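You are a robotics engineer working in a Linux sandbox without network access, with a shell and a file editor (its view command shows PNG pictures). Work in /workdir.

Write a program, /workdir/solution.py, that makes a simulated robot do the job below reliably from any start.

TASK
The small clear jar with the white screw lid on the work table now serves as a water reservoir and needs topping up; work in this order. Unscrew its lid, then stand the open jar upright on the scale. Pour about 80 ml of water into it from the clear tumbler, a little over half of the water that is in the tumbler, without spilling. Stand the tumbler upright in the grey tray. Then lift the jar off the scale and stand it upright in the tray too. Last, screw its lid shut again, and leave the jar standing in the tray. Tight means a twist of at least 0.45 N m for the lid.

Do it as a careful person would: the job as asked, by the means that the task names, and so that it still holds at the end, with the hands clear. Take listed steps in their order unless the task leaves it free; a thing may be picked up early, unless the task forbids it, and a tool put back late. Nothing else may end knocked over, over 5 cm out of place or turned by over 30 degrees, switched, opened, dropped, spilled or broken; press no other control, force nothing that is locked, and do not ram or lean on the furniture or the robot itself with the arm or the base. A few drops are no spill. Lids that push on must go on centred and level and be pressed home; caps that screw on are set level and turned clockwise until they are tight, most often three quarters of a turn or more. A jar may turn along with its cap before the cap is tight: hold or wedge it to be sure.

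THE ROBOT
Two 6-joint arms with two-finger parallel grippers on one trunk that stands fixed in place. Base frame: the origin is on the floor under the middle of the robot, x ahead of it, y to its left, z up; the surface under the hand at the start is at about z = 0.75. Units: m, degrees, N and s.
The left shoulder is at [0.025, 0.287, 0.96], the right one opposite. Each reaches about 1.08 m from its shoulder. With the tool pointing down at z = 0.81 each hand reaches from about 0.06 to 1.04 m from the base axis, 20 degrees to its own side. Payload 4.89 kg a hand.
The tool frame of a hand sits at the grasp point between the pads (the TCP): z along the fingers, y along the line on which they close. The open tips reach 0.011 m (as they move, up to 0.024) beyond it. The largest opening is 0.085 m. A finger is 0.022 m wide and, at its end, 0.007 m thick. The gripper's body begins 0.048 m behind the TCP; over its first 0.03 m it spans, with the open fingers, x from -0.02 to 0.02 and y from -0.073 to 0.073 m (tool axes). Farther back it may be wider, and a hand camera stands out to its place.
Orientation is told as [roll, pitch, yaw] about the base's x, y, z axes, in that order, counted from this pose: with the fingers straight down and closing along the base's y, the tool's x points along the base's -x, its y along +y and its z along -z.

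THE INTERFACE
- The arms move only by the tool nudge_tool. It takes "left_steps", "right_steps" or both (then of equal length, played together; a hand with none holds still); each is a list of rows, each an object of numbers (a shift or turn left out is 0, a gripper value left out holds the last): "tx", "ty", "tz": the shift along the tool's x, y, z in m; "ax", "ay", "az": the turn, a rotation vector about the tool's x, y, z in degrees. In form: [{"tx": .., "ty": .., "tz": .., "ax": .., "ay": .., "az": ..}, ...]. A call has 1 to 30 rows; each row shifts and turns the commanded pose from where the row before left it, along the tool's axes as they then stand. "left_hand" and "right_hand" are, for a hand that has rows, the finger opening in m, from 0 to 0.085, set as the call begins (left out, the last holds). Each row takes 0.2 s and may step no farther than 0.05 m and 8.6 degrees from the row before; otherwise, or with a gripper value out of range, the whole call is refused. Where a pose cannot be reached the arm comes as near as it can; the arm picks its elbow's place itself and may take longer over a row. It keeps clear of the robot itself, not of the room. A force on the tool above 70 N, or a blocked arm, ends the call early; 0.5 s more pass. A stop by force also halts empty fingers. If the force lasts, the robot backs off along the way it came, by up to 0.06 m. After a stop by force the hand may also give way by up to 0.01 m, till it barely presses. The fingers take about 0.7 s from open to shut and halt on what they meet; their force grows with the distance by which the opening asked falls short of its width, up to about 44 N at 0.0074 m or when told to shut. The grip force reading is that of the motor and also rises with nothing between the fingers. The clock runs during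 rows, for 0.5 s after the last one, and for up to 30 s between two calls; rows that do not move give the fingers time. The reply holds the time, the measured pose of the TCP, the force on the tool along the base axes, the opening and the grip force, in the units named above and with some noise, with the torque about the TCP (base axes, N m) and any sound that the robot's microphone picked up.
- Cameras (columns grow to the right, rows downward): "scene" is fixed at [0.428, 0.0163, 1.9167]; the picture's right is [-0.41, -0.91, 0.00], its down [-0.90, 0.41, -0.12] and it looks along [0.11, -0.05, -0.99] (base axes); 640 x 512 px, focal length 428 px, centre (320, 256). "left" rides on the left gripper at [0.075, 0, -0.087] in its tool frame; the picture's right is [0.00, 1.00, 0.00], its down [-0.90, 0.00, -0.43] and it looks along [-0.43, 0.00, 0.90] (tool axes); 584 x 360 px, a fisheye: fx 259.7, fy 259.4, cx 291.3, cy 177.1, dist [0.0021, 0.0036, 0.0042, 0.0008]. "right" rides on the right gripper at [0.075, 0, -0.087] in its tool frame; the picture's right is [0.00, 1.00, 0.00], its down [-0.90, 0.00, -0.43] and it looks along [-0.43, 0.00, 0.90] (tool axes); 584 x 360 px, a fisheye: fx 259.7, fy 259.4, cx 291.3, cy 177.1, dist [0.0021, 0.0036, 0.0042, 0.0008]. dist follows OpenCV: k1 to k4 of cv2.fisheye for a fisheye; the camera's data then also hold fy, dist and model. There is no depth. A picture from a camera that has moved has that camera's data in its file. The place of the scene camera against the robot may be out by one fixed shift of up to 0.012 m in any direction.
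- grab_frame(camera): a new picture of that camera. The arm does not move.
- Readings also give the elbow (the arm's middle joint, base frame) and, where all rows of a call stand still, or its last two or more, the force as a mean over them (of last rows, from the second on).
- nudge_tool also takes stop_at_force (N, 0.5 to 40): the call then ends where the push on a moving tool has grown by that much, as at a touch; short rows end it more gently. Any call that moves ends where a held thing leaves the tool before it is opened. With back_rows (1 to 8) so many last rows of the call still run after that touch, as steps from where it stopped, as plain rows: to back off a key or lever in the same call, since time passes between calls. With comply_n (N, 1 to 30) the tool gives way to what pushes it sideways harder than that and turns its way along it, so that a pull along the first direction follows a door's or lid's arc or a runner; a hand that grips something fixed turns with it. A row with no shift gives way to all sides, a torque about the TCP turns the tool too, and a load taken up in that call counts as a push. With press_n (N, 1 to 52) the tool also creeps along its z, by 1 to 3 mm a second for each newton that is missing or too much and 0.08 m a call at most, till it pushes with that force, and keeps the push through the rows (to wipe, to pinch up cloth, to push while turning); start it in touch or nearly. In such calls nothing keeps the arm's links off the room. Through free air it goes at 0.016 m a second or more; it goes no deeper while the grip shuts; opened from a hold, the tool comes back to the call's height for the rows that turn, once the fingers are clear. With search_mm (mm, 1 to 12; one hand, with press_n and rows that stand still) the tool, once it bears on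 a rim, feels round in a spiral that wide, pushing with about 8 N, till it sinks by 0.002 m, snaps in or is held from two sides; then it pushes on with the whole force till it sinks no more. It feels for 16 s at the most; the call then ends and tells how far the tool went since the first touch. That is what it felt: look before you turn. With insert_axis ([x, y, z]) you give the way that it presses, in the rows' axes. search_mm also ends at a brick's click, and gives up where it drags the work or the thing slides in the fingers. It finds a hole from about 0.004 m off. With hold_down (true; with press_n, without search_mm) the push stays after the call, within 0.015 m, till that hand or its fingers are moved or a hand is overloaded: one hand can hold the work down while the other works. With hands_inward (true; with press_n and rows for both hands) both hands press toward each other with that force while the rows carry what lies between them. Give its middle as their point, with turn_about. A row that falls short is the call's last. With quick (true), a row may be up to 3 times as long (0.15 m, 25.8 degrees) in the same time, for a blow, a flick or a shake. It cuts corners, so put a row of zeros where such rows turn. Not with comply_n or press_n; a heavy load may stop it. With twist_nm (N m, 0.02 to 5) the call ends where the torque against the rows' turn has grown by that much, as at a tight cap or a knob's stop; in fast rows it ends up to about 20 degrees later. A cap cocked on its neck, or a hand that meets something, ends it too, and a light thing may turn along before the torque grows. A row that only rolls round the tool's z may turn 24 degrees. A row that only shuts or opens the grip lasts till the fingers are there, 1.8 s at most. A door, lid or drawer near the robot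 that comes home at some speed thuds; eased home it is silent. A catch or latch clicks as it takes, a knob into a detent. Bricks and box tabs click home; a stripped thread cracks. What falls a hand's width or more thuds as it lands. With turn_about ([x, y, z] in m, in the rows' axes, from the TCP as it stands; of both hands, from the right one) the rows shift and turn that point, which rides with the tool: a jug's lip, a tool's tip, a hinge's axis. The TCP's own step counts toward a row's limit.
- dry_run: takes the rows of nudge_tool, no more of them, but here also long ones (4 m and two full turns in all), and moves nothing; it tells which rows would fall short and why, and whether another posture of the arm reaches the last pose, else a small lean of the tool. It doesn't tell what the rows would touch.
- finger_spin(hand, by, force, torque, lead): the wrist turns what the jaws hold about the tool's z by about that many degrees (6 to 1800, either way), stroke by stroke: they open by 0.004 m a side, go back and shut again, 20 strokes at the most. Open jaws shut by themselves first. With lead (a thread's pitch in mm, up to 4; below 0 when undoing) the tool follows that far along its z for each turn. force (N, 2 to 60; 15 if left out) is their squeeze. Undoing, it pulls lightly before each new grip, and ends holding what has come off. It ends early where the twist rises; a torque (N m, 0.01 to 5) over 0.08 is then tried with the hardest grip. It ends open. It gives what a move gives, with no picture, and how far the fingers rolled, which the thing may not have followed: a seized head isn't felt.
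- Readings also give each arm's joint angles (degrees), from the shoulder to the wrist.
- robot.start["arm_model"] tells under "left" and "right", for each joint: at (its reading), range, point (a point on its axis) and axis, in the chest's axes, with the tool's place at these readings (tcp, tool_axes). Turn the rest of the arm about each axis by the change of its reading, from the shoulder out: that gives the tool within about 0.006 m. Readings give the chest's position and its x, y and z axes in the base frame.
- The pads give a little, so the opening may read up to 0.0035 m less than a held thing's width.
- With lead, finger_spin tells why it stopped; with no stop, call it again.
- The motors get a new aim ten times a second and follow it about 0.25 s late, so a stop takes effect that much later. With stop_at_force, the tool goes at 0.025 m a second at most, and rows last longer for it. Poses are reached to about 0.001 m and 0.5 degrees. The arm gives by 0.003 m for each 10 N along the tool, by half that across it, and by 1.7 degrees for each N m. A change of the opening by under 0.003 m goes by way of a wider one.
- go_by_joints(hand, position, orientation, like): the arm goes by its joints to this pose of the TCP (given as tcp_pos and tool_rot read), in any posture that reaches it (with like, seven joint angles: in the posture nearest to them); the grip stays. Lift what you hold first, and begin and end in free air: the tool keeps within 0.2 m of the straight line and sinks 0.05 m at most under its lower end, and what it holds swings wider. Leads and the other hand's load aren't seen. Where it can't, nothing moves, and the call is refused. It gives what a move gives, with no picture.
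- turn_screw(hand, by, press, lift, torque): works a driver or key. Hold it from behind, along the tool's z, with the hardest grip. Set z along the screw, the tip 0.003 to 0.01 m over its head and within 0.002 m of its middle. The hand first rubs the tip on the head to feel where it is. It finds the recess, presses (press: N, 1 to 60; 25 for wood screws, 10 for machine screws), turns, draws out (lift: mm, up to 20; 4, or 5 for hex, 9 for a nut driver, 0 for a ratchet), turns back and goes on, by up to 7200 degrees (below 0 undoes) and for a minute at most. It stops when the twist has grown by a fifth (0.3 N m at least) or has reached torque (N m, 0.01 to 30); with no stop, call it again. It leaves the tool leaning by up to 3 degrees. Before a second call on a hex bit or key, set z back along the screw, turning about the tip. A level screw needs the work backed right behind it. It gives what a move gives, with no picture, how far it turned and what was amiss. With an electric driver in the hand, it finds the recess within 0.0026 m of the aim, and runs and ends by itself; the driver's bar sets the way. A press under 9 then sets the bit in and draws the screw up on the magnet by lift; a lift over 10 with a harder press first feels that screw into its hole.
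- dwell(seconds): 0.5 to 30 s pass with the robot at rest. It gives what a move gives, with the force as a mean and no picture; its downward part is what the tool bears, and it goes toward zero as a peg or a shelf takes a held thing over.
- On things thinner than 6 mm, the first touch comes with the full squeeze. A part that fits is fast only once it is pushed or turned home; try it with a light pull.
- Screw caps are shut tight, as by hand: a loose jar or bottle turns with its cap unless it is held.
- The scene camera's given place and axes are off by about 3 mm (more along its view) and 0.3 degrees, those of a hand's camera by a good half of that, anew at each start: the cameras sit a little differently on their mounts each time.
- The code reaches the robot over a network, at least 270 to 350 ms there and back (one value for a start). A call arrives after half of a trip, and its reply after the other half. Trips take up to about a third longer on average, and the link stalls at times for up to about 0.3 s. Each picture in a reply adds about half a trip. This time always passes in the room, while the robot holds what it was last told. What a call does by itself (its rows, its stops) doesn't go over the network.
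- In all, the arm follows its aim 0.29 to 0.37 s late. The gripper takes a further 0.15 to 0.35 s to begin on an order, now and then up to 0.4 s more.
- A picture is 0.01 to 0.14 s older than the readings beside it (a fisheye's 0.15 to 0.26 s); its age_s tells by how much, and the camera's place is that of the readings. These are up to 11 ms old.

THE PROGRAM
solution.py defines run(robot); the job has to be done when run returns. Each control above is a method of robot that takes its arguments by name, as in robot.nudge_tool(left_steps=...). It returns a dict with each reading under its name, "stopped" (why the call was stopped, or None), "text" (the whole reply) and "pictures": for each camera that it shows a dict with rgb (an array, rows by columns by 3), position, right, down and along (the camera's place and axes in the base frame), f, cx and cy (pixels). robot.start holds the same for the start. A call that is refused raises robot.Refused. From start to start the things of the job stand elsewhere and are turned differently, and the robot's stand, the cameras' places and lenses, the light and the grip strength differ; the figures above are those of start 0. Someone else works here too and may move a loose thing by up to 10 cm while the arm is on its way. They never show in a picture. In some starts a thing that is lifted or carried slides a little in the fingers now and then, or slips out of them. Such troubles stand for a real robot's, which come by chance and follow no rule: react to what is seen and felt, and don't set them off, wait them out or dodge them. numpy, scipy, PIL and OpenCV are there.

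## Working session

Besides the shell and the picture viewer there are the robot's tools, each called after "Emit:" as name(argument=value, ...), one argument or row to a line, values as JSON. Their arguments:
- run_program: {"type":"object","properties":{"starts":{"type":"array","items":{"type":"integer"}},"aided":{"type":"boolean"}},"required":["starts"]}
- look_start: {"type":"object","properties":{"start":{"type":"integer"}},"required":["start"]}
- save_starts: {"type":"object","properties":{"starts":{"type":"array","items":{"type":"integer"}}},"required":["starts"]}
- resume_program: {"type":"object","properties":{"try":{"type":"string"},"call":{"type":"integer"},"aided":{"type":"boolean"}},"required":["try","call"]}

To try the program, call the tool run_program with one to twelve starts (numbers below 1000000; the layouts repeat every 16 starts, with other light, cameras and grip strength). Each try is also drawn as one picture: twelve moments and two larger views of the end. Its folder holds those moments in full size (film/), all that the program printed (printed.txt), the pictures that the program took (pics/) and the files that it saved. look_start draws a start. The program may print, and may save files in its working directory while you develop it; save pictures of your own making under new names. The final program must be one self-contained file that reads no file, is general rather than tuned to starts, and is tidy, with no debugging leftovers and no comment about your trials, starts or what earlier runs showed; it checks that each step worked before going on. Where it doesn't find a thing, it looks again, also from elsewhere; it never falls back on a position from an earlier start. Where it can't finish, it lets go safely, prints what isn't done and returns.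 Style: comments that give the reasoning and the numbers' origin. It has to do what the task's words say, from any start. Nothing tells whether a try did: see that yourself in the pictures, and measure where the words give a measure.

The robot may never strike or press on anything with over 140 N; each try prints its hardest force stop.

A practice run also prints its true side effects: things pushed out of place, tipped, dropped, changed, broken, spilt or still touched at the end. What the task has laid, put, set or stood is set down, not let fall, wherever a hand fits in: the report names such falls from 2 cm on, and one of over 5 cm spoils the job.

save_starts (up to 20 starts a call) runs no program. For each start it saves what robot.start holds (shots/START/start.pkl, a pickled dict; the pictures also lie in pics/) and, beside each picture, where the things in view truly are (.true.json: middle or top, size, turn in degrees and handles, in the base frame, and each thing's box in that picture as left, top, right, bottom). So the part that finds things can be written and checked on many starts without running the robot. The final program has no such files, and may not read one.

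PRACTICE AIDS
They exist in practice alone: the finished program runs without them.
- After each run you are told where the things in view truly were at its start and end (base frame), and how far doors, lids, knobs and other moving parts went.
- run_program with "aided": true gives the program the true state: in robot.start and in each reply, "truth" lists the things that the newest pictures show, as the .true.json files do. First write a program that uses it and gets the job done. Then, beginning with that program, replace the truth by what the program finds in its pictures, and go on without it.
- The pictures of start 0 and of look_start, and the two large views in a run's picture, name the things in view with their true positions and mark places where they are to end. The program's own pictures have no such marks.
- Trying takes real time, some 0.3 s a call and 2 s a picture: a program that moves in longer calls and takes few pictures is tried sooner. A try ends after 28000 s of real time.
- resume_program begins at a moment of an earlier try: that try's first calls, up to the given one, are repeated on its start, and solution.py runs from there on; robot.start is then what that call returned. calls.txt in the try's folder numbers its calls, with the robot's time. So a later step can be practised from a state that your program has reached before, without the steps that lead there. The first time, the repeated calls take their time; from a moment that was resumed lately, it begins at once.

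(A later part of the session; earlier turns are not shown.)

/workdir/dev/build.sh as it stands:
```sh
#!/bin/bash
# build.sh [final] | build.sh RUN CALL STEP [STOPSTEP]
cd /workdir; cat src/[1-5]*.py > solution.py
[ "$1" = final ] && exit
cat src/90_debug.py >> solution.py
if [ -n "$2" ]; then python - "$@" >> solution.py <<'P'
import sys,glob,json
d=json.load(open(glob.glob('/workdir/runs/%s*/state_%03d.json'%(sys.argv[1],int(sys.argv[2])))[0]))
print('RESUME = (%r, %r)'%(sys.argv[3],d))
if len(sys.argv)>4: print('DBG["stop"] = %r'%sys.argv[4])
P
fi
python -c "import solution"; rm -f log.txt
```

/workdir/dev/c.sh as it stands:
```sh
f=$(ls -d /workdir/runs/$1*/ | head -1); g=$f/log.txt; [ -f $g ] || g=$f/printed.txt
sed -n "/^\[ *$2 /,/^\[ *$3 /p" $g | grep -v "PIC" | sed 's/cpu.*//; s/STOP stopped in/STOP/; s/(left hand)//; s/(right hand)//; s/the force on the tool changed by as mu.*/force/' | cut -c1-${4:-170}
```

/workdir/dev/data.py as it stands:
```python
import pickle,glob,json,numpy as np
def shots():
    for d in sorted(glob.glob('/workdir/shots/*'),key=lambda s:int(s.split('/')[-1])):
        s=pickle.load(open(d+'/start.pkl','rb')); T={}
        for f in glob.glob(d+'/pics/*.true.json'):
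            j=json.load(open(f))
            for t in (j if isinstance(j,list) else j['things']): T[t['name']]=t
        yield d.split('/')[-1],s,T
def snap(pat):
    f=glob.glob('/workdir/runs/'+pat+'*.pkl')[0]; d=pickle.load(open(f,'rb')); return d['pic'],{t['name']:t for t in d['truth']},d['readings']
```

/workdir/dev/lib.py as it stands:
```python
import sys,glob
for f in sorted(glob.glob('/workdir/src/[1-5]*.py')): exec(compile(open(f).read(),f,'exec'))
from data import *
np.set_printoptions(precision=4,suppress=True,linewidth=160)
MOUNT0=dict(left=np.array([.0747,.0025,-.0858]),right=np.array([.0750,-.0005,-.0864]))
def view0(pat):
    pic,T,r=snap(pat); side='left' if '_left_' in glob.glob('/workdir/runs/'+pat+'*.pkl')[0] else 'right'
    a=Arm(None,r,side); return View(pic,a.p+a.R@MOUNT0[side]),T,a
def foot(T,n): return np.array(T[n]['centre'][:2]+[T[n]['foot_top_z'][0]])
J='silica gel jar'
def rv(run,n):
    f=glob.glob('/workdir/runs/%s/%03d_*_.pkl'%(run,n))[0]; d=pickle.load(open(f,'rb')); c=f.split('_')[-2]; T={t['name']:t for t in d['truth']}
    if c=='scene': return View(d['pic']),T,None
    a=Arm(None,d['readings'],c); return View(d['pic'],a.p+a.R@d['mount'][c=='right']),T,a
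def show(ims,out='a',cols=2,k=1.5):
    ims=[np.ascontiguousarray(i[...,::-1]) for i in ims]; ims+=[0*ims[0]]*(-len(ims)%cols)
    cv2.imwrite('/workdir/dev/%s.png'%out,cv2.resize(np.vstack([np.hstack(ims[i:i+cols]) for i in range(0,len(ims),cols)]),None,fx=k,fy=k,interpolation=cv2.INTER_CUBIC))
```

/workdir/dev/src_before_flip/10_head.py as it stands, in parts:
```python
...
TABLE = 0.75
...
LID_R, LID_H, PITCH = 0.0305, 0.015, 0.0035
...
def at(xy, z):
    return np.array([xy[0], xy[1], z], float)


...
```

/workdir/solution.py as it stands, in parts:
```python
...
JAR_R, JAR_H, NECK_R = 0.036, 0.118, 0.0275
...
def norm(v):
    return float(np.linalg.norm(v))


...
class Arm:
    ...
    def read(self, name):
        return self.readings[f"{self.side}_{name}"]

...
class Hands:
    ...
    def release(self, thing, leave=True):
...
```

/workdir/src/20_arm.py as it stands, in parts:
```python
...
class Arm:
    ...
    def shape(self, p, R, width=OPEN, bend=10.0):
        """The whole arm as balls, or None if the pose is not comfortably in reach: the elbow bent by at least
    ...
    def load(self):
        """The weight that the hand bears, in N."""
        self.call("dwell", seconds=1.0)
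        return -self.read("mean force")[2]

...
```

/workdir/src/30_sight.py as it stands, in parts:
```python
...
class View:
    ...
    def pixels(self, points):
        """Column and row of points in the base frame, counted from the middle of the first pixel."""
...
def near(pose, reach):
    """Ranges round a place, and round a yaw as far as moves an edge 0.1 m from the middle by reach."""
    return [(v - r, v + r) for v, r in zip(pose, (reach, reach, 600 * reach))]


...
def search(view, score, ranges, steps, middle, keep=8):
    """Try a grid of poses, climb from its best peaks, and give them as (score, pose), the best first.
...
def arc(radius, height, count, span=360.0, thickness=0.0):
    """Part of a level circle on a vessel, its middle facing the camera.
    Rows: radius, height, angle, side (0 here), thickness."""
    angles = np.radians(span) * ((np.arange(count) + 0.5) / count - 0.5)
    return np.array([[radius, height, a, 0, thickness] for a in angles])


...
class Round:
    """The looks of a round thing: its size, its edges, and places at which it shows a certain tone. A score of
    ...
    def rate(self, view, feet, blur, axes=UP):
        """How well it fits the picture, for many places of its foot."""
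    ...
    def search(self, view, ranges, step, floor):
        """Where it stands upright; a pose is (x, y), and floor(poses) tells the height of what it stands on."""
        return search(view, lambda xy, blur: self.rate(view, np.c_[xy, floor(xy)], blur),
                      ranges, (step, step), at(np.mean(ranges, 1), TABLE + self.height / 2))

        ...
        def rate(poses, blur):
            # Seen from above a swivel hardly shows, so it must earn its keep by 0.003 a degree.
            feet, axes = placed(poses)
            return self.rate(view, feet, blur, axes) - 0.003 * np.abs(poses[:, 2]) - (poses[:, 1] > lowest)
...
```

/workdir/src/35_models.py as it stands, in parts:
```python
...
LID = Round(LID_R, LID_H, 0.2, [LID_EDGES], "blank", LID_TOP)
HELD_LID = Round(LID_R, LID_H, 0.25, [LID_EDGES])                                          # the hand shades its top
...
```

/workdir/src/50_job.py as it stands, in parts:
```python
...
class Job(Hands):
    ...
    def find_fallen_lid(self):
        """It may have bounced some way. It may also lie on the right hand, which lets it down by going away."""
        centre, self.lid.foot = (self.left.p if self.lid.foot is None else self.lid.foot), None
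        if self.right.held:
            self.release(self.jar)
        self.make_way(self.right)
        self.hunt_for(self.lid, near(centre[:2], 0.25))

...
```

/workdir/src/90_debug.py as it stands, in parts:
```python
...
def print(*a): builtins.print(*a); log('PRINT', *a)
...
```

```bash
cd /workdir; python - <<'E'
p='src/50_job.py'; s=open(p).read()
a='''        if self.right.held:
            self.release(self.jar)
'''
assert a in s
s=s.replace(a,'''        if norm((self.right.p - self.jar.foot)[:2]) < JAR_R:
            self.release(self.jar)
''')
open(p,'w').write(s)
E
bash dev/build.sh 029_start20005 103 shut_jar; echo "DBG['pre'] = 's.release(s.jar); s.make_way(s.right); s.take(s.lid); s.turn_lid_over(); s.lid.model = FALLEN_LID; s.lay_lid_aside(); s.make_way(s.left); s.take(s.jar)'" >> solution.py
```

```text
(no output)
```

Emit:
resume_program(
  try="029_start20005",
  call=103,
  aided=true,
)

```text
start 20005: the program ran to its end; ended at 576 s after 125 calls; force stops 0; side effects: none; picture: runs/032_start20005/film.png
truly, at the start (base frame, m): silica gel jar middle [0.397, -0.016, 0.809], turned 168.0 degrees; kitchen scale pan top [0.728, 0.06, 0.768], turned -90.0 degrees; tumbler middle [0.533, 0.029, 0.796], turned 180.0 degrees; print tray top [0.935, 0.18, 0.753], turned -90.0 degrees; lid middle [0.397, -0.016, 0.864], turned 168.0 degrees; printed gear middle [0.64, -0.182, 0.759], turned -56.0 degrees; printed gear middle [0.66, -0.13, 0.759], turned -90.0 degrees; printed gear middle [0.688, -0.175, 0.759], turned -73.0 degrees; hex key middle [0.7, 0.26, 0.752], turned -10.0 degrees; kitchen scale tare button middle [0.624, 0.005, 0.769], slid to -0.0 (shut 0.0, open 0.002); printed block middle [0.835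, -0.14, 0.761], turned -86.0 degrees; kitchen scale middle [0.71, 0.06, 0.759], turned -90.0 degrees; pliers middle [0.688, -0.408, 0.758], turned -20.0 degrees
truly, at the end (base frame, m): silica gel jar middle [0.908, 0.144, 0.813], turned -129.0 degrees; kitchen scale pan top [0.728, 0.06, 0.768], turned -90.0 degrees; tumbler middle [0.915, 0.241, 0.8], turned -165.0 degrees; print tray top [0.935, 0.18, 0.753], turned -90.0 degrees; kitchen scale middle [0.71, 0.06, 0.759], turned -90.0 degrees; hex key middle [0.7, 0.26, 0.752], turned -10.0 degrees; printed block middle [0.835, -0.14, 0.761], turned -86.0 degrees; kitchen scale tare button middle [0.624, 0.005, 0.769], slid to -0.0 (shut 0.0, open 0.002); printed gear middle [0.66, -0.13, 0.759], turned -90.0 degrees; printed gear middle [0.688, -0.175, 0.759], turned -73.0 degrees; printed gear middle [0.64, -0.182, 0.759], turned -56.0 degrees; lid middle [0.491, 0.198, 0.757], turned 66.0 degrees
truly, parts that move: kitchen scale tare button slides from 0 (shut) to 2 (open) mm: -0 at the start, -0 to -0 on the way, -0 at the end
Stopped: the lid is not to be seen standing on the table. Not done: screw the lid shut, leave the jar in the tray.
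```

```bash
cd /workdir; grep -v PIC runs/032_start20005/log.txt | sed 's/cpu.*//; s/STOP stopped in/STOP/' | cut -c1-170; cd dev; python - <<'E'
from lib import *
for f in sorted(glob.glob('/workdir/runs/032_start20005/*_.pkl')):
    d=pickle.load(open(f,'rb')); t=[t for t in d['truth'] if t['name']=='lid']
    print(f.split('/')[-1],t and (t[0]['centre'],t[0].get('tilt')),end='; ')
E
```

```text
[103   0.0] ===== shut_jar
[104 308.1]   R 1 {'right_hand': 0.085} p [0.9031, 0.1397, 0.8325] w 0.0853 F [0.6, -0.1, -0.2] Tz 0.01  
[105 310.5]   R 7  p [0.8533, 0.0903, 0.8478] w 0.0853 F [0.3, 0.4, 0.2] Tz -0.01  
[106 315.5]   R 20  p [0.6195, -0.4501, 1.052] w 0.0853 F [-0.2, 0.1, 0.4] Tz 0.05  
[106 315.5] choose_grip ('lid', 0, -10) 
[107 319.5]   L 12  p [0.4802, 0.1987, 0.8718] w 0.0853 F [-0.5, -0.4, -0.3] Tz -0.01  
[108 319.5] sight ('lid', True, [0.4794, 0.1975, 0.75], [(0.44, [0.4794, 0.1975]), (0.44, [0.4794, 0.1975])]) 
[109 322.5]   L 4  p [0.4799, 0.1977, 0.8025] w 0.0853 F [0.4, -0.5, 0.3] Tz 0.0  
[110 322.5] sight ('lid', True, [0.4795, 0.1978, 0.75], [(0.42, [0.4795, 0.1978]), (0.42, [0.4794, 0.1978])]) 
[111 326.4]   L 9 {'stop_at_force': 5} p [0.4784, 0.1962, 0.7698] w 0.0853 F [0.9, -0.1, -0.1] Tz 0.0  
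[112 326.4] sight ('lid', True, [0.4795, 0.1979, 0.75], [(0.29, [0.4795, 0.1979]), (0.29, [0.4795, 0.198])]) 
[113 329.0]   L 2  p [0.4789, 0.1978, 0.7717] w 0.0853 F [0.2, 0.1, 0.4] Tz 0.0  
[114 331.3]   L 1 {'left_hand': 0.0} p [0.4788, 0.198, 0.7719] w 0.06 F [1.0, 0.5, -0.1] Tz 0.02  
[115 336.3]   L 19  p [0.5811, -0.0486, 0.9314] w 0.06 F [0.2, 0.5, -0.1] Tz 0.02  
[116 339.7]   R 12  p [0.5103, -0.1174, 0.9144] w 0.0853 F [-0.4, 0.1, 0.3] Tz 0.01  
[117 342.6]   R 10  p [0.5744, -0.0574, 0.9166] w 0.0853 F [0.5, 0.3, -0.3] Tz 0.03  
[118 344.9]   R 1 {'right_hand': 0.0} p [0.5742, -0.0575, 0.9167] w 0.0613 F [0.5, 0.2, 0.9] Tz -0.03  
[119 346.6]   L 1 {'left_hand': 0.075} p [0.581, -0.0486, 0.9313] w 0.0751 F [-0.1, 0.8, -0.4] Tz 0.0  
[120 348.6]   L 5  p [0.5793, -0.0496, 1.0308] w 0.0751 F [-0.6, -0.6, -0.6] Tz 0.01  
[121 354.9]   R 27  p [0.5751, -0.0573, 0.9177] w 0.0613 F [1.0, 0.2, 0.0] Tz -0.01  
[122 358.2]   L 11  p [0.5798, -0.0462, 0.9326] w 0.0751 F [0.7, 0.0, -0.7] Tz -0.02  
[123 360.5]   L 1 {'left_hand': 0.0} p [0.5796, -0.0462, 0.9329] w 0.0601 F [0.0, -0.5, -0.2] Tz 0.19  
[124 362.3]   R 1 {'right_hand': 0.085} p [0.5753, -0.0572, 0.9176] w 0.0854 F [-0.1, 0.0, -0.2] Tz -0.02  
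[125 364.9]   R 8  p [0.5101, -0.1216, 0.9148] w 0.0854 F [-0.5, 0.2, -1.2] Tz 0.01  
[126 371.3]   R 27  p [0.5115, -0.1181, 0.9193] w 0.0854 F [0.5, 0.3, 0.0] Tz -0.03  
[127 374.7]   R 12  p [0.6203, -0.451, 1.0496] w 0.0854 F [0.7, 0.2, -0.3] Tz 0.02  
[127 374.7] turn_lid_over  
[128 374.7] check_scene ([[0.9375, 0.1808, 0.1125], [0.7103, 0.0588, 0.225]], [(0.39, [0.9114, 0.1362]), (0.39, [0.9115, 0.1361]), (0.33, [0.9139, 0.2306]), (0.33, [0.913
[129 381.9]   L 18  p [0.4803, 0.2006, 0.8103] w 0.0601 F [1.1, 0.6, -0.6] Tz 0.01  
[130 385.0]   L 11 {'stop_at_force': 5} p [0.48, 0.2009, 0.7759] w 0.0601 F [-0.2, -0.7, 0.9] Tz 0.01  
[131 386.9]   L 22 {'stop_at_force': 3.0} p [0.48, 0.2008, 0.7736] w 0.0601 F [-0.8, 0.1, -0.4] Tz 0.03 STOP row 5 (left hand): the force on the tool changed by as much 
[132 388.6]   L 1 {'left_hand': 0.085} p [0.48, 0.2009, 0.7736] w 0.0855 F [1.5, 0.3, -0.3] Tz 0.0  
[133 391.1]   L 8  p [0.4785, 0.2011, 0.8541] w 0.0855 F [-0.5, -0.8, -0.4] Tz -0.02  
[134 391.1] sight ('lid', True, [0.4781, 0.2048, 0.75], [(0.33, [0.4781, 0.2048]), (0.33, [0.4784, 0.2048])]) 
[135 395.9]   L 12  p [0.5218, 0.4693, 1.119] w 0.0855 F [-0.2, 0.1, -0.1] Tz -0.02  
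[135 395.9] choose_grip ('jar', 1, -132) 
[136 401.3]   R 20  p [0.8573, 0.0855, 0.9316] w 0.0854 F [0.5, -0.3, -0.9] Tz -0.04  
[137 401.3] sight ('jar', True, [0.9069, 0.1442, 0.754], [(0.5, [0.9069, 0.1442]), (0.5, [0.9069, 0.1442])]) 
[138 404.5]   R 5  p [0.8564, 0.0895, 0.8463] w 0.0854 F [0.0, -0.5, 0.1] Tz 0.01  
[139 404.5] sight ('jar', True, [0.9074, 0.1441, 0.754], [(0.47, [0.9074, 0.1441]), (0.47, [0.9075, 0.1441])]) 
[140 408.2]   R 8  p [0.9038, 0.1403, 0.833] w 0.0854 F [-0.2, 0.1, 0.1] Tz 0.0  
[141 408.2] sight ('jar', True, [0.9079, 0.1442, 0.754], [(0.4, [0.9079, 0.1442]), (0.4, [0.908, 0.1441])]) 
[142 411.9]   R 1 {'right_hand': 0.0} p [0.9038, 0.1402, 0.8334] w 0.0718 F [-0.2, 0.7, 1.0] Tz -0.01  
[142 411.9] PRE done
[143 411.9] lid_on_jar (None, 'jar', [0.9078, 0.1443, 0.754]) 
[144 414.6]   R 1 {'right_hand': 0.085} p [0.9038, 0.1402, 0.8335] w 0.0852 F [0.6, 0.0, 0.4] Tz 0.0  
[145 416.9]   R 7  p [0.8577, 0.0876, 0.8489] w 0.0849 F [-0.5, -0.5, -0.3] Tz 0.03  
[146 422.0]   R 20  p [0.6187, -0.4511, 1.0481] w 0.0849 F [0.3, -0.6, 0.2] Tz 0.03  
[149 422.0] hunt ('lid', [0.4837, 0.2024], '') 
[149 422.0] choose_grip ('lid', 0, -10) 
[150 428.9]   L 12  p [0.4814, 0.2038, 0.873] w 0.0855 F [0.1, 1.2, 0.3] Tz 0.0  
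[151 428.9] sight ('lid', True, [0.4788, 0.1989, 0.75], [(0.33, [0.4788, 0.1989]), (0.32, [0.4722, 0.2048])]) 
[152 431.9]   L 4  p [0.4799, 0.1977, 0.8019] w 0.0855 F [-0.4, 0.3, 0.8] Tz -0.01  
[153 431.9] sight ('lid', True, [0.4728, 0.2067, 0.75], [(0.28, [0.4728, 0.2067]), (0.28, [0.4728, 0.2067])]) 
[153 431.9] choose_grip ('lid', 0, -10) 
[154 435.3]   L 4  p [0.4741, 0.2091, 0.871] w 0.0855 F [-0.7, 0.6, 0.3] Tz 0.0  
[155 435.3] sight ('lid', True, [0.4723, 0.2043, 0.75], [(0.34, [0.4723, 0.2043]), (0.34, [0.4782, 0.2048])]) 
[156 438.2]   L 4  p [0.4734, 0.2032, 0.8018] w 0.0855 F [-0.4, 0.5, -0.6] Tz 0.04  
[157 438.2] sight ('lid', True, [0.4751, 0.2051, 0.75], [(0.28, [0.4751, 0.2051]), (0.28, [0.4751, 0.205])]) 
[158 442.1]   L 9 {'stop_at_force': 5} p [0.475, 0.2046, 0.7713] w 0.0855 F [-1.3, 0.3, 0.2] Tz 0.01  
[159 442.1] sight ('lid', True, [0.4689, 0.2036, 0.75], [(0.22, [0.4689, 0.2036]), (0.2, [0.4797, 0.2019])]) 
[160 445.2]   L 5  p [0.4744, 0.205, 0.8018] w 0.0855 F [-0.6, 0.1, -0.2] Tz 0.04  
[160 445.2] choose_grip ('lid', 0, -10) 
[161 447.4]   L 4  p [0.4682, 0.2029, 0.8705] w 0.0855 F [0.5, 1.1, -1.1] Tz 0.01  
[162 447.4] sight ('lid', True, [0.4747, 0.2055, 0.75], [(0.32, [0.4747, 0.2055]), (0.32, [0.4747, 0.2055])]) 
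[163 450.3]   L 4  p [0.4752, 0.2063, 0.8029] w 0.0855 F [0.7, -0.6, -0.5] Tz -0.01  
[164 450.3] sight ('lid', True, [0.4731, 0.2043, 0.75], [(0.29, [0.4731, 0.2043]), (0.29, [0.4731, 0.2043])]) 
[165 454.1]   L 9 {'stop_at_force': 5} p [0.4732, 0.2037, 0.7718] w 0.0855 F [-0.4, 0.4, 0.3] Tz -0.01  
[166 454.1] sight ('lid', True, [0.4717, 0.2067, 0.75], [(0.22, [0.4717, 0.2067]), (0.2, [0.4722, 0.2046])]) 
[167 456.8]   L 2  p [0.4724, 0.2068, 0.7711] w 0.0855 F [-0.3, 0.0, 0.4] Tz 0.01  
[168 459.1]   L 1 {'left_hand': 0.0} p [0.4722, 0.2067, 0.7712] w 0.0596 F [0.2, -0.4, 3.2] Tz 0.03  
[169 459.1] search_held (0.44, 'foot', [0.4848, 0.2045, 0.7466], 'shift', [0.013, -0.0023, -0.0034], 'lean', [-0.4, 0.1]) 
[169 459.1] INSIDE [0.1032]
[170 459.1] check_scene ([[0.9375, 0.1808, 0.1125], [0.7103, 0.0588, 0.225]], [(0.38, [0.9115, 0.1362]), (0.38, [0.9115, 0.1362]), (0.32, [0.9139, 0.2306]), (0.32, [0.913
[171 464.2]   L 6  p [0.4807, 0.1997, 0.8083] w 0.0596 F [0.3, -0.1, 0.3] Tz 0.02  
[172 467.4]   L 11 {'stop_at_force': 5} p [0.4816, 0.1998, 0.7762] w 0.0596 F [-0.3, -0.4, 0.3] Tz 0.0  
[173 469.7]   L 22 {'stop_at_force': 3.0} p [0.4798, 0.2003, 0.7713] w 0.0596 F [-0.4, 0.7, -0.7] Tz -0.03 STOP row 7 (left hand): the force on the tool changed by as muc
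[174 471.4]   L 1 {'left_hand': 0.085} p [0.4801, 0.1994, 0.7714] w 0.0855 F [-0.6, -0.1, 0.3] Tz -0.01  
[175 473.9]   L 8  p [0.4802, 0.1996, 0.8494] w 0.0855 F [0.5, 0.1, -1.1] Tz 0.0  
[176 473.9] sight ('lid', True, [0.4883, 0.1962, 0.75], [(0.31, [0.4883, 0.1962]), (0.3, [0.485, 0.2019])]) 
[176 473.9] choose_grip ('jar', 1, -129) 
[177 480.3]   R 19  p [0.8584, 0.0854, 0.9345] w 0.0845 F [-0.1, 0.3, 0.2] Tz 0.01  
[178 480.3] sight ('jar', True, [0.907, 0.1443, 0.754], [(0.53, [0.907, 0.1443]), (0.53, [0.907, 0.1443])]) 
[179 483.6]   R 5  p [0.8602, 0.0849, 0.844] w 0.0845 F [-1.0, 0.2, -0.4] Tz -0.02  
[180 483.6] sight ('jar', True, [0.9068, 0.1438, 0.754], [(0.43, [0.9068, 0.1438]), (0.43, [0.9068, 0.1438])]) 
[181 487.6]   R 8  p [0.9024, 0.1398, 0.8317] w 0.0845 F [0.2, 0.2, 0.3] Tz 0.0  
[182 487.6] sight ('jar', True, [0.9078, 0.1443, 0.754], [(0.38, [0.9078, 0.1443]), (0.38, [0.9078, 0.1443])]) 
[183 490.2]   R 2  p [0.9034, 0.1398, 0.8321] w 0.0845 F [-0.4, 0.0, 0.3] Tz -0.03  
[184 492.6]   R 1 {'right_hand': 0.0} p [0.9034, 0.1398, 0.8322] w 0.0715 F [0.2, 0.1, -0.5] Tz -0.03  
[184 492.6] planned_strokes (0, -115, 60) 
[184 492.6] choose_grip ('lid', 0, -10) 
[185 495.1]   L 3  p [0.4876, 0.1956, 0.8728] w 0.0855 F [0.2, 1.1, 0.2] Tz -0.01  
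[186 495.1] sight ('lid', True, [0.6107, 0.1192, 0.768], [(0.19, [0.4808, 0.2013]), (0.22, [0.6107, 0.1192])]) 
[186 495.1] choose_grip ('lid', 0, -15) 
[187 499.0]   L 6  p [0.6108, 0.122, 0.891] w 0.0855 F [-0.7, 0.3, 0.5] Tz 0.05  
[188 499.0] sight ('lid', True, [0.6242, 0.1175, 0.768], [(0.2, [0.619, 0.1123]), (0.22, [0.6242, 0.1175])]) 
[189 501.9]   L 4  p [0.6267, 0.1163, 0.8188] w 0.0855 F [-0.4, -0.7, 0.0] Tz 0.03  
[190 501.9] sight ('lid', True, [0.6237, 0.1175, 0.768], [(0.17, [0.6226, 0.1123]), (0.18, [0.6238, 0.1047])]) 
[191 505.6]   L 8 {'stop_at_force': 5} p [0.621, 0.1169, 0.7892] w 0.0855 F [-0.4, 0.3, 0.3] Tz 0.01  
[192 505.6] sight ('lid', True, [0.621, 0.1168, 0.768], [(0.2, [0.6202, 0.112]), (0.2, [0.6203, 0.112])]) 
[193 509.0]   L 1 {'left_hand': 0.0} p [0.6217, 0.1173, 0.7916] w 0.0 F [-1.9, 0.1, 8.0] Tz -0.03  
[194 511.5]   L 1 {'left_hand': 0.085} p [0.6217, 0.1174, 0.7912] w 0.0849 F [0.3, -0.6, 0.0] Tz -0.01  
[195 513.5]   L 5  p [0.6221, 0.1167, 0.8189] w 0.0849 F [0.8, 0.2, -0.6] Tz 0.01  
[195 513.5] choose_grip ('lid', 0, -15) 
[196 515.6]   L 4  p [0.6209, 0.1175, 0.8923] w 0.0849 F [-0.1, 0.8, 0.4] Tz -0.02  
[197 515.6] sight ('lid', True, [0.6203, 0.1201, 0.768], [(0.2, [0.6206, 0.1125]), (0.2, [0.6206, 0.1125])]) 
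[198 518.6]   L 4  p [0.6194, 0.1196, 0.8184] w 0.0849 F [0.0, -0.3, -0.1] Tz -0.01  
[199 518.6] sight ('lid', True, [0.6222, 0.1168, 0.768], [(0.18, [0.6166, 0.1122]), (0.17, [0.6221, 0.1167])]) 
[200 522.5]   L 8 {'stop_at_force': 5} p [0.6233, 0.1176, 0.7882] w 0.0849 F [0.5, -0.8, 0.9] Tz 0.03  
[201 522.5] sight ('lid', True, [0.6214, 0.1169, 0.768], [(0.18, [0.6182, 0.112]), (0.17, [0.6214, 0.1169])]) 
[202 525.1]   L 2  p [0.6221, 0.1165, 0.7893] w 0.0849 F [0.4, -0.8, -0.5] Tz 0.0  
[203 527.4]   L 1 {'left_hand': 0.0} p [0.6219, 0.1166, 0.7916] w 0.0001 F [-1.5, 0.4, 6.1] Tz 0.02  
[204 530.0]   L 1 {'left_hand': 0.085} p [0.6218, 0.1166, 0.7917] w 0.0851 F [-0.2, -0.3, 0.1] Tz 0.01  
[205 531.9]   L 5  p [0.6228, 0.116, 0.8195] w 0.0851 F [0.2, -0.1, 0.2] Tz 0.01  
[205 531.9] choose_grip ('lid', 0, -15) 
[206 534.2]   L 4  p [0.6216, 0.1181, 0.8882] w 0.0851 F [-0.2, -0.5, -0.4] Tz -0.01  
[207 534.2] sight ('lid', True, [0.6202, 0.12, 0.768], [(0.19, [0.6203, 0.1126]), (0.19, [0.6203, 0.1126])]) 
[208 537.1]   L 4  p [0.6194, 0.1183, 0.8226] w 0.0851 F [0.3, 0.2, 0.3] Tz 0.03  
[209 537.1] sight ('lid', False, [0.6202, 0.12, 0.768], [(0.19, [0.6179, 0.1123]), (0.19, [0.6179, 0.1123])]) 
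[210 540.7]   L 7  p [0.6192, 0.1175, 0.9986] w 0.0851 F [0.3, 0.1, 0.0] Tz -0.01  
[214 549.1]   L 12  p [0.5001, 0.3997, 1.1214] w 0.0851 F [0.0, 0.0, 0.0] Tz 0.02  
[218 556.8]   L 8  p [0.4531, 0.1992, 1.1187] w 0.0851 F [0.1, -0.4, -0.1] Tz 0.03  
[222 564.7]   L 8  p [0.6471, 0.2532, 1.1202] w 0.0851 F [-0.3, 0.0, 0.5] Tz -0.01  
[225 564.7] PRINT Stopped: the lid is not to be seen standing on the table. Not done: screw the lid shut, leave the jar in the tray.
[226 571.5]   R 5 {'stop_at_force': 3.0} p [0.9041, 0.1396, 0.8321] w 0.0715 F [0.3, -0.3, 0.0] Tz 0.01 STOP row 3 (right hand): the force on the tool changed by as muc 
[227 573.1]   R 1 {'right_hand': 0.085} p [0.9048, 0.14, 0.8322] w 0.0852 F [0.4, 0.1, 0.3] Tz 0.0  
[228 575.4]   R 7  p [0.8597, 0.0847, 0.8484] w 0.0852 F [0.0, -1.2, 0.0] Tz 0.03  
[228 575.4] end
108_left_.pkl ([0.48, 0.198, 0.757], 0); 110_left_.pkl ([0.48, 0.198, 0.757], 0); 112_left_.pkl ([0.48, 0.198, 0.757], 0); 128_scene_.pkl ([0.583, -0.05, 0.917], 170); 134_left_.pkl ([0.482, 0.201, 0.757], 180); 137_right_.pkl ([0.482, 0.201, 0.757], 180); 139_right_.pkl ([0.482, 0.201, 0.757], 180); 141_right_.pkl ([0.482, 0.201, 0.757], 180); 143_right_.pkl ([0.482, 0.201, 0.757], 180); 147_scene_.pkl []; 148_left_.pkl []; 149_right_.pkl []; 151_left_.pkl ([0.482, 0.201, 0.757], 180); 153_left_.pkl ([0.482, 0.201, 0.757], 180); 155_left_.pkl ([0.482, 0.201, 0.757], 180); 157_left_.pkl ([0.482, 0.201, 0.757], 180); 159_left_.pkl ([0.482, 0.201, 0.757], 180); 162_left_.pkl ([0.482, 0.201, 0.757], 180); 164_left_.pkl ([0.482, 0.201, 0.757], 180); 166_left_.pkl ([0.482, 0.201, 0.757], 180); 169_left_.pkl ([0.483, 0.205, 0.758], 180); 170_scene_.pkl ([0.483, 0.205, 0.758], 180); 176_left_.pkl ([0.491, 0.198, 0.757], 180); 178_right_.pkl ([0.491, 0.198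, 0.757], 180); 180_right_.pkl ([0.491, 0.198, 0.757], 180); 182_right_.pkl ([0.491, 0.198, 0.757], 180); 186_left_.pkl ([0.491, 0.198, 0.757], 180); 188_left_.pkl ([0.491, 0.198, 0.757], 180); 190_left_.pkl ([0.491, 0.198, 0.757], 180); 192_left_.pkl ([0.491, 0.198, 0.757], 180); 197_left_.pkl ([0.491, 0.198, 0.757], 180); 199_left_.pkl ([0.491, 0.198, 0.757], 180); 201_left_.pkl ([0.491, 0.198, 0.757], 180); 207_left_.pkl ([0.491, 0.198, 0.757], 180); 209_left_.pkl ([0.491, 0.198, 0.757], 180); 211_scene_.pkl ([0.491, 0.198, 0.757], 180); 212_left_.pkl ([0.491, 0.198, 0.757], 180); 213_right_.pkl ([0.491, 0.198, 0.757], 180); 215_scene_.pkl ([0.491, 0.198, 0.757], 180); 216_left_.pkl ([0.491, 0.198, 0.757], 180); 217_right_.pkl ([0.491, 0.198, 0.757], 180); 219_scene_.pkl ([0.491, 0.198, 0.757], 180); 220_left_.pkl ([0.491, 0.198, 0.757], 180); 221_right_.pkl ([0.491, 0.198, 0.757], 180); 223_scene_.pkl ([0.491, 0.198, 0.757], 180); 224_left_.pkl ([0.491, 0.198, 0.757], 180); 225_right_.pkl ([0.491, 0.198, 0.757], 180); 
```

```bash
cd /workdir/dev; cat > t9.py <<'E'
from lib import *
ims=[]
for n in (134,151,153,159,169,176,186,170):
    v,T,a=rv('032_start20005',n); c=np.array(T['lid']['centre']); u,w=v.pixels(c); h=int(max(20,.045*v.picture['f']/norm(c-v.eye)))
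    ims.append(cv2.resize(cv2.getRectSubPix(v.picture['rgb'],(2*h,2*h),(float(u),float(w))),(400,400),interpolation=cv2.INTER_CUBIC))
show(ims,'a',4,1)
E
python t9.py
```

```text
(no output)
```

View /workdir/dev/a.png

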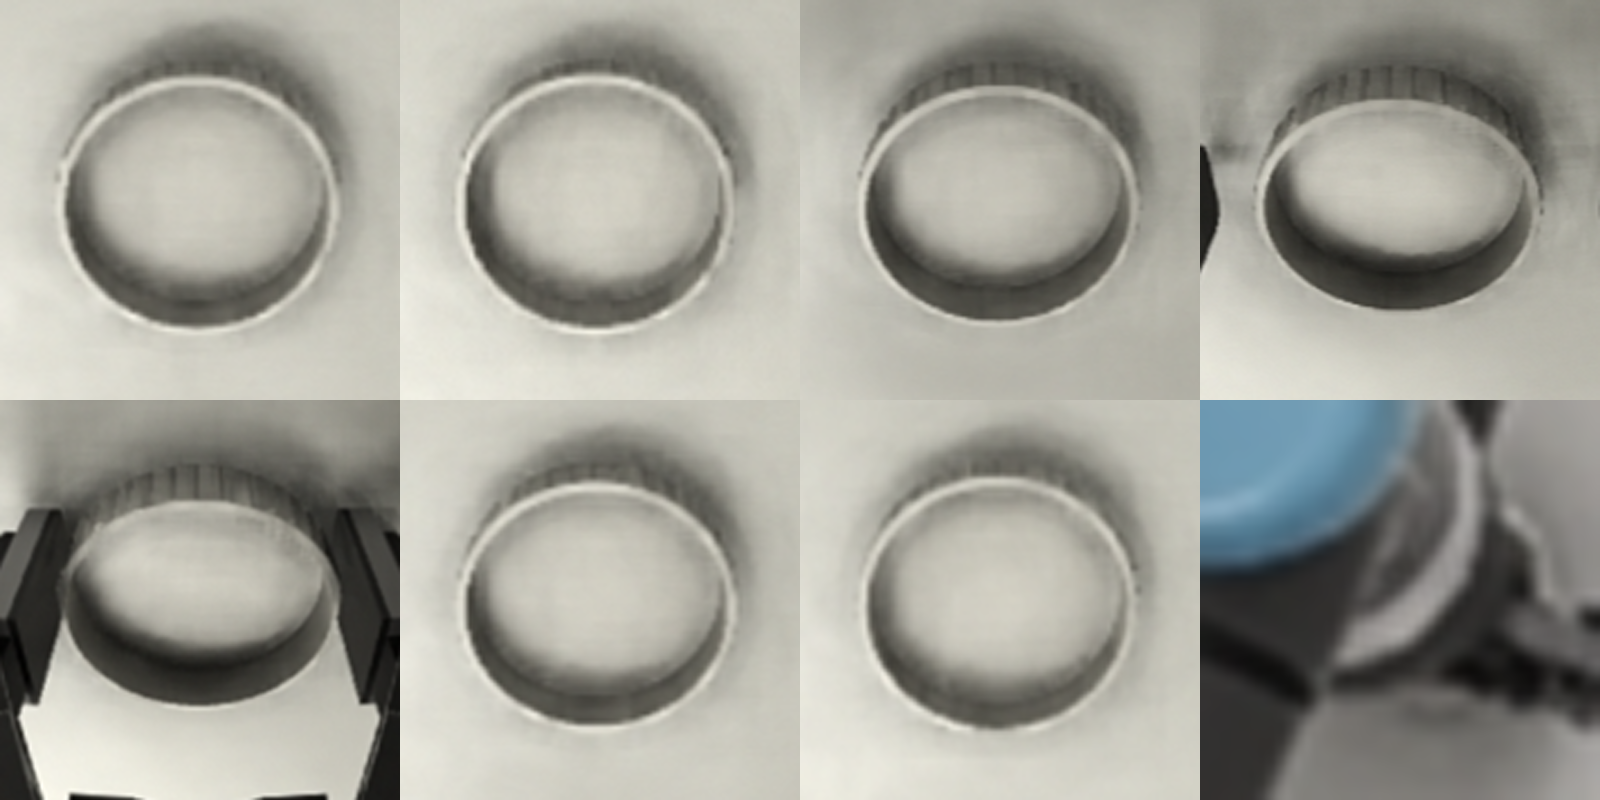

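```bash
cd /workdir/dev; cat > t10.py <<'E'
from lib import *
FAR=np.array([0,0,np.pi,0,0]); IN=arc(0.012,0.002,8)
M=dict(LID=LID,HELD=HELD_LID,
 U1=Round(LID_R,LID_H,.2,[arc(.0303,.015,14,170),arc(.0283,.015,20,240)+FAR],'pale',IN),
 U2=Round(LID_R,LID_H,.2,[arc(.0303,.015,14,170),arc(.0283,.015,20,240)+FAR,arc(.027,.003,6,140)+FAR],'pale',IN),
 U3=Round(LID_R,LID_H,.2,[arc(.0303,.015,14,170),arc(.0283,.015,20,240)+FAR,arc(.0303,.015,6,140)+FAR],'pale',IN))
fl=lambda xy:np.full(len(xy),TABLE)
def test(run,ns,lid=None):
    for n in ns:
        v,T,a=rv(run,n); out=[]; c=np.array(lid or T['lid']['centre'][:2])
        for k,m in M.items():
            r=m.search(v,near(c,.016),.002,fl)[0]
            out.append('%s %.2f(%2.0f)'%(k,r[0],1000*norm(r[1]-c)))
        u,w=v.pixels(at(c,.76)); 
        wall=Round(LID_R,LID_H,.2,[arc(.03,0,2)],'blank',arc(.028,.009,8,120)+FAR); wall.count=2
        old=v.agreement; v.agreement=lambda p,*a:np.ones(p.shape[:2]); b=wall.rate(v,at(c,TABLE)[None],.8)[0]; v.agreement=old
        print(run,n,'scene' if a is None else a.side,' '.join(out),'wall blank %.2f'%b)
test('030_start20001',[51,52,56,57,60,61,64,65],[.652,-.018])
test('032_start20005',[134,151,153,157,159,166,169,176,186,211,215,216,220]); print()
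test('032_start20005',[108,110,112])
test('030_start20006',[122,124,126,128],[.7915,.2117])
E
python t10.py
```

```text
030_start20001 51 left LID 0.18( 6) HELD 0.42( 2) U1 0.56( 2) U2 0.54( 2) U3 0.53( 2) wall blank 0.07
030_start20001 52 scene LID 0.10( 7) HELD 0.27( 7) U1 0.32( 8) U2 0.32( 8) U3 0.31( 8) wall blank 0.24
030_start20001 56 scene LID 0.13( 6) HELD 0.31(11) U1 0.37( 8) U2 0.35( 8) U3 0.35( 8) wall blank 0.26
030_start20001 57 left LID 0.08( 3) HELD 0.35( 2) U1 0.34( 1) U2 0.36( 1) U3 0.34( 1) wall blank 0.06
030_start20001 60 scene LID 0.13( 6) HELD 0.32(11) U1 0.37( 8) U2 0.35( 8) U3 0.34( 8) wall blank 0.27
030_start20001 61 left LID 0.11( 5) HELD 0.29(12) U1 0.33(13) U2 0.30(12) U3 0.31(13) wall blank 0.19
030_start20001 64 scene LID 0.13( 7) HELD 0.32(11) U1 0.36( 8) U2 0.34( 8) U3 0.34( 8) wall blank 0.26
030_start20001 65 left LID 0.13(14) HELD 0.35( 3) U1 0.42( 1) U2 0.41( 1) U3 0.40( 1) wall blank 0.05
032_start20005 134 left LID 0.18(10) HELD 0.33( 5) U1 0.58( 1) U2 0.56( 1) U3 0.51( 1) wall blank 0.10
032_start20005 151 left LID 0.18(10) HELD 0.33( 4) U1 0.56( 1) U2 0.54( 1) U3 0.49( 1) wall blank 0.09
032_start20005 153 left LID 0.16(10) HELD 0.31( 1) U1 0.59( 0) U2 0.56( 0) U3 0.52( 1) wall blank 0.02
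032_start20005 157 left LID 0.16( 7) HELD 0.32( 2) U1 0.58( 1) U2 0.54( 1) U3 0.51( 1) wall blank 0.01
032_start20005 159 left LID 0.14( 2) HELD 0.28( 1) U1 0.53( 0) U2 0.49( 0) U3 0.47( 0) wall blank 0.00
032_start20005 166 left LID 0.13( 2) HELD 0.30( 1) U1 0.55( 1) U2 0.52( 1) U3 0.48( 1) wall blank 0.00
032_start20005 169 left LID 0.11( 2) HELD 0.30( 1) U1 0.49( 0) U2 0.46( 0) U3 0.44( 0) wall blank 0.00
032_start20005 176 left LID 0.17( 7) HELD 0.32( 2) U1 0.59( 1) U2 0.57( 1) U3 0.52( 1) wall blank 0.05
032_start20005 186 left LID 0.19(11) HELD 0.33( 7) U1 0.58( 0) U2 0.57( 0) U3 0.51( 0) wall blank 0.12
032_start20005 211 scene LID 0.11(15) HELD 0.33(13) U1 0.31( 9) U2 0.31( 9) U3 0.31(11) wall blank 0.11
032_start20005 215 scene LID 0.13(12) HELD 0.33(15) U1 0.36( 9) U2 0.34( 9) U3 0.34(10) wall blank 0.14
032_start20005 216 left LID 0.13( 5) HELD 0.41( 1) U1 0.49( 1) U2 0.47( 1) U3 0.48( 0) wall blank 0.02
032_start20005 220 left LID 0.16( 5) HELD 0.38( 9) U1 0.43( 1) U2 0.39( 1) U3 0.41( 2) wall blank 0.08

032_start20005 108 left LID 0.44( 1) HELD 0.45( 1) U1 0.44( 1) U2 0.37( 1) U3 0.42( 1) wall blank 0.95
032_start20005 110 left LID 0.42( 1) HELD 0.43( 1) U1 0.30( 1) U2 0.25( 1) U3 0.32( 1) wall blank 0.97
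032_start20005 112 left LID 0.29( 1) HELD 0.32( 1) U1 0.26( 1) U2 0.23( 0) U3 0.29( 0) wall blank 0.89
030_start20006 122 left LID 0.48( 1) HELD 0.50( 1) U1 0.40( 1) U2 0.35( 1) U3 0.41( 1) wall blank 0.91
030_start20006 124 left LID 0.46( 1) HELD 0.50( 1) U1 0.39( 1) U2 0.34( 1) U3 0.39( 0) wall blank 0.83
030_start20006 126 left LID 0.40( 0) HELD 0.44( 0) U1 0.27( 1) U2 0.23( 1) U3 0.28( 1) wall blank 0.92
030_start20006 128 left LID 0.28( 0) HELD 0.35( 0) U1 0.21( 0) U2 0.18( 0) U3 0.23( 0) wall blank 0.91
```

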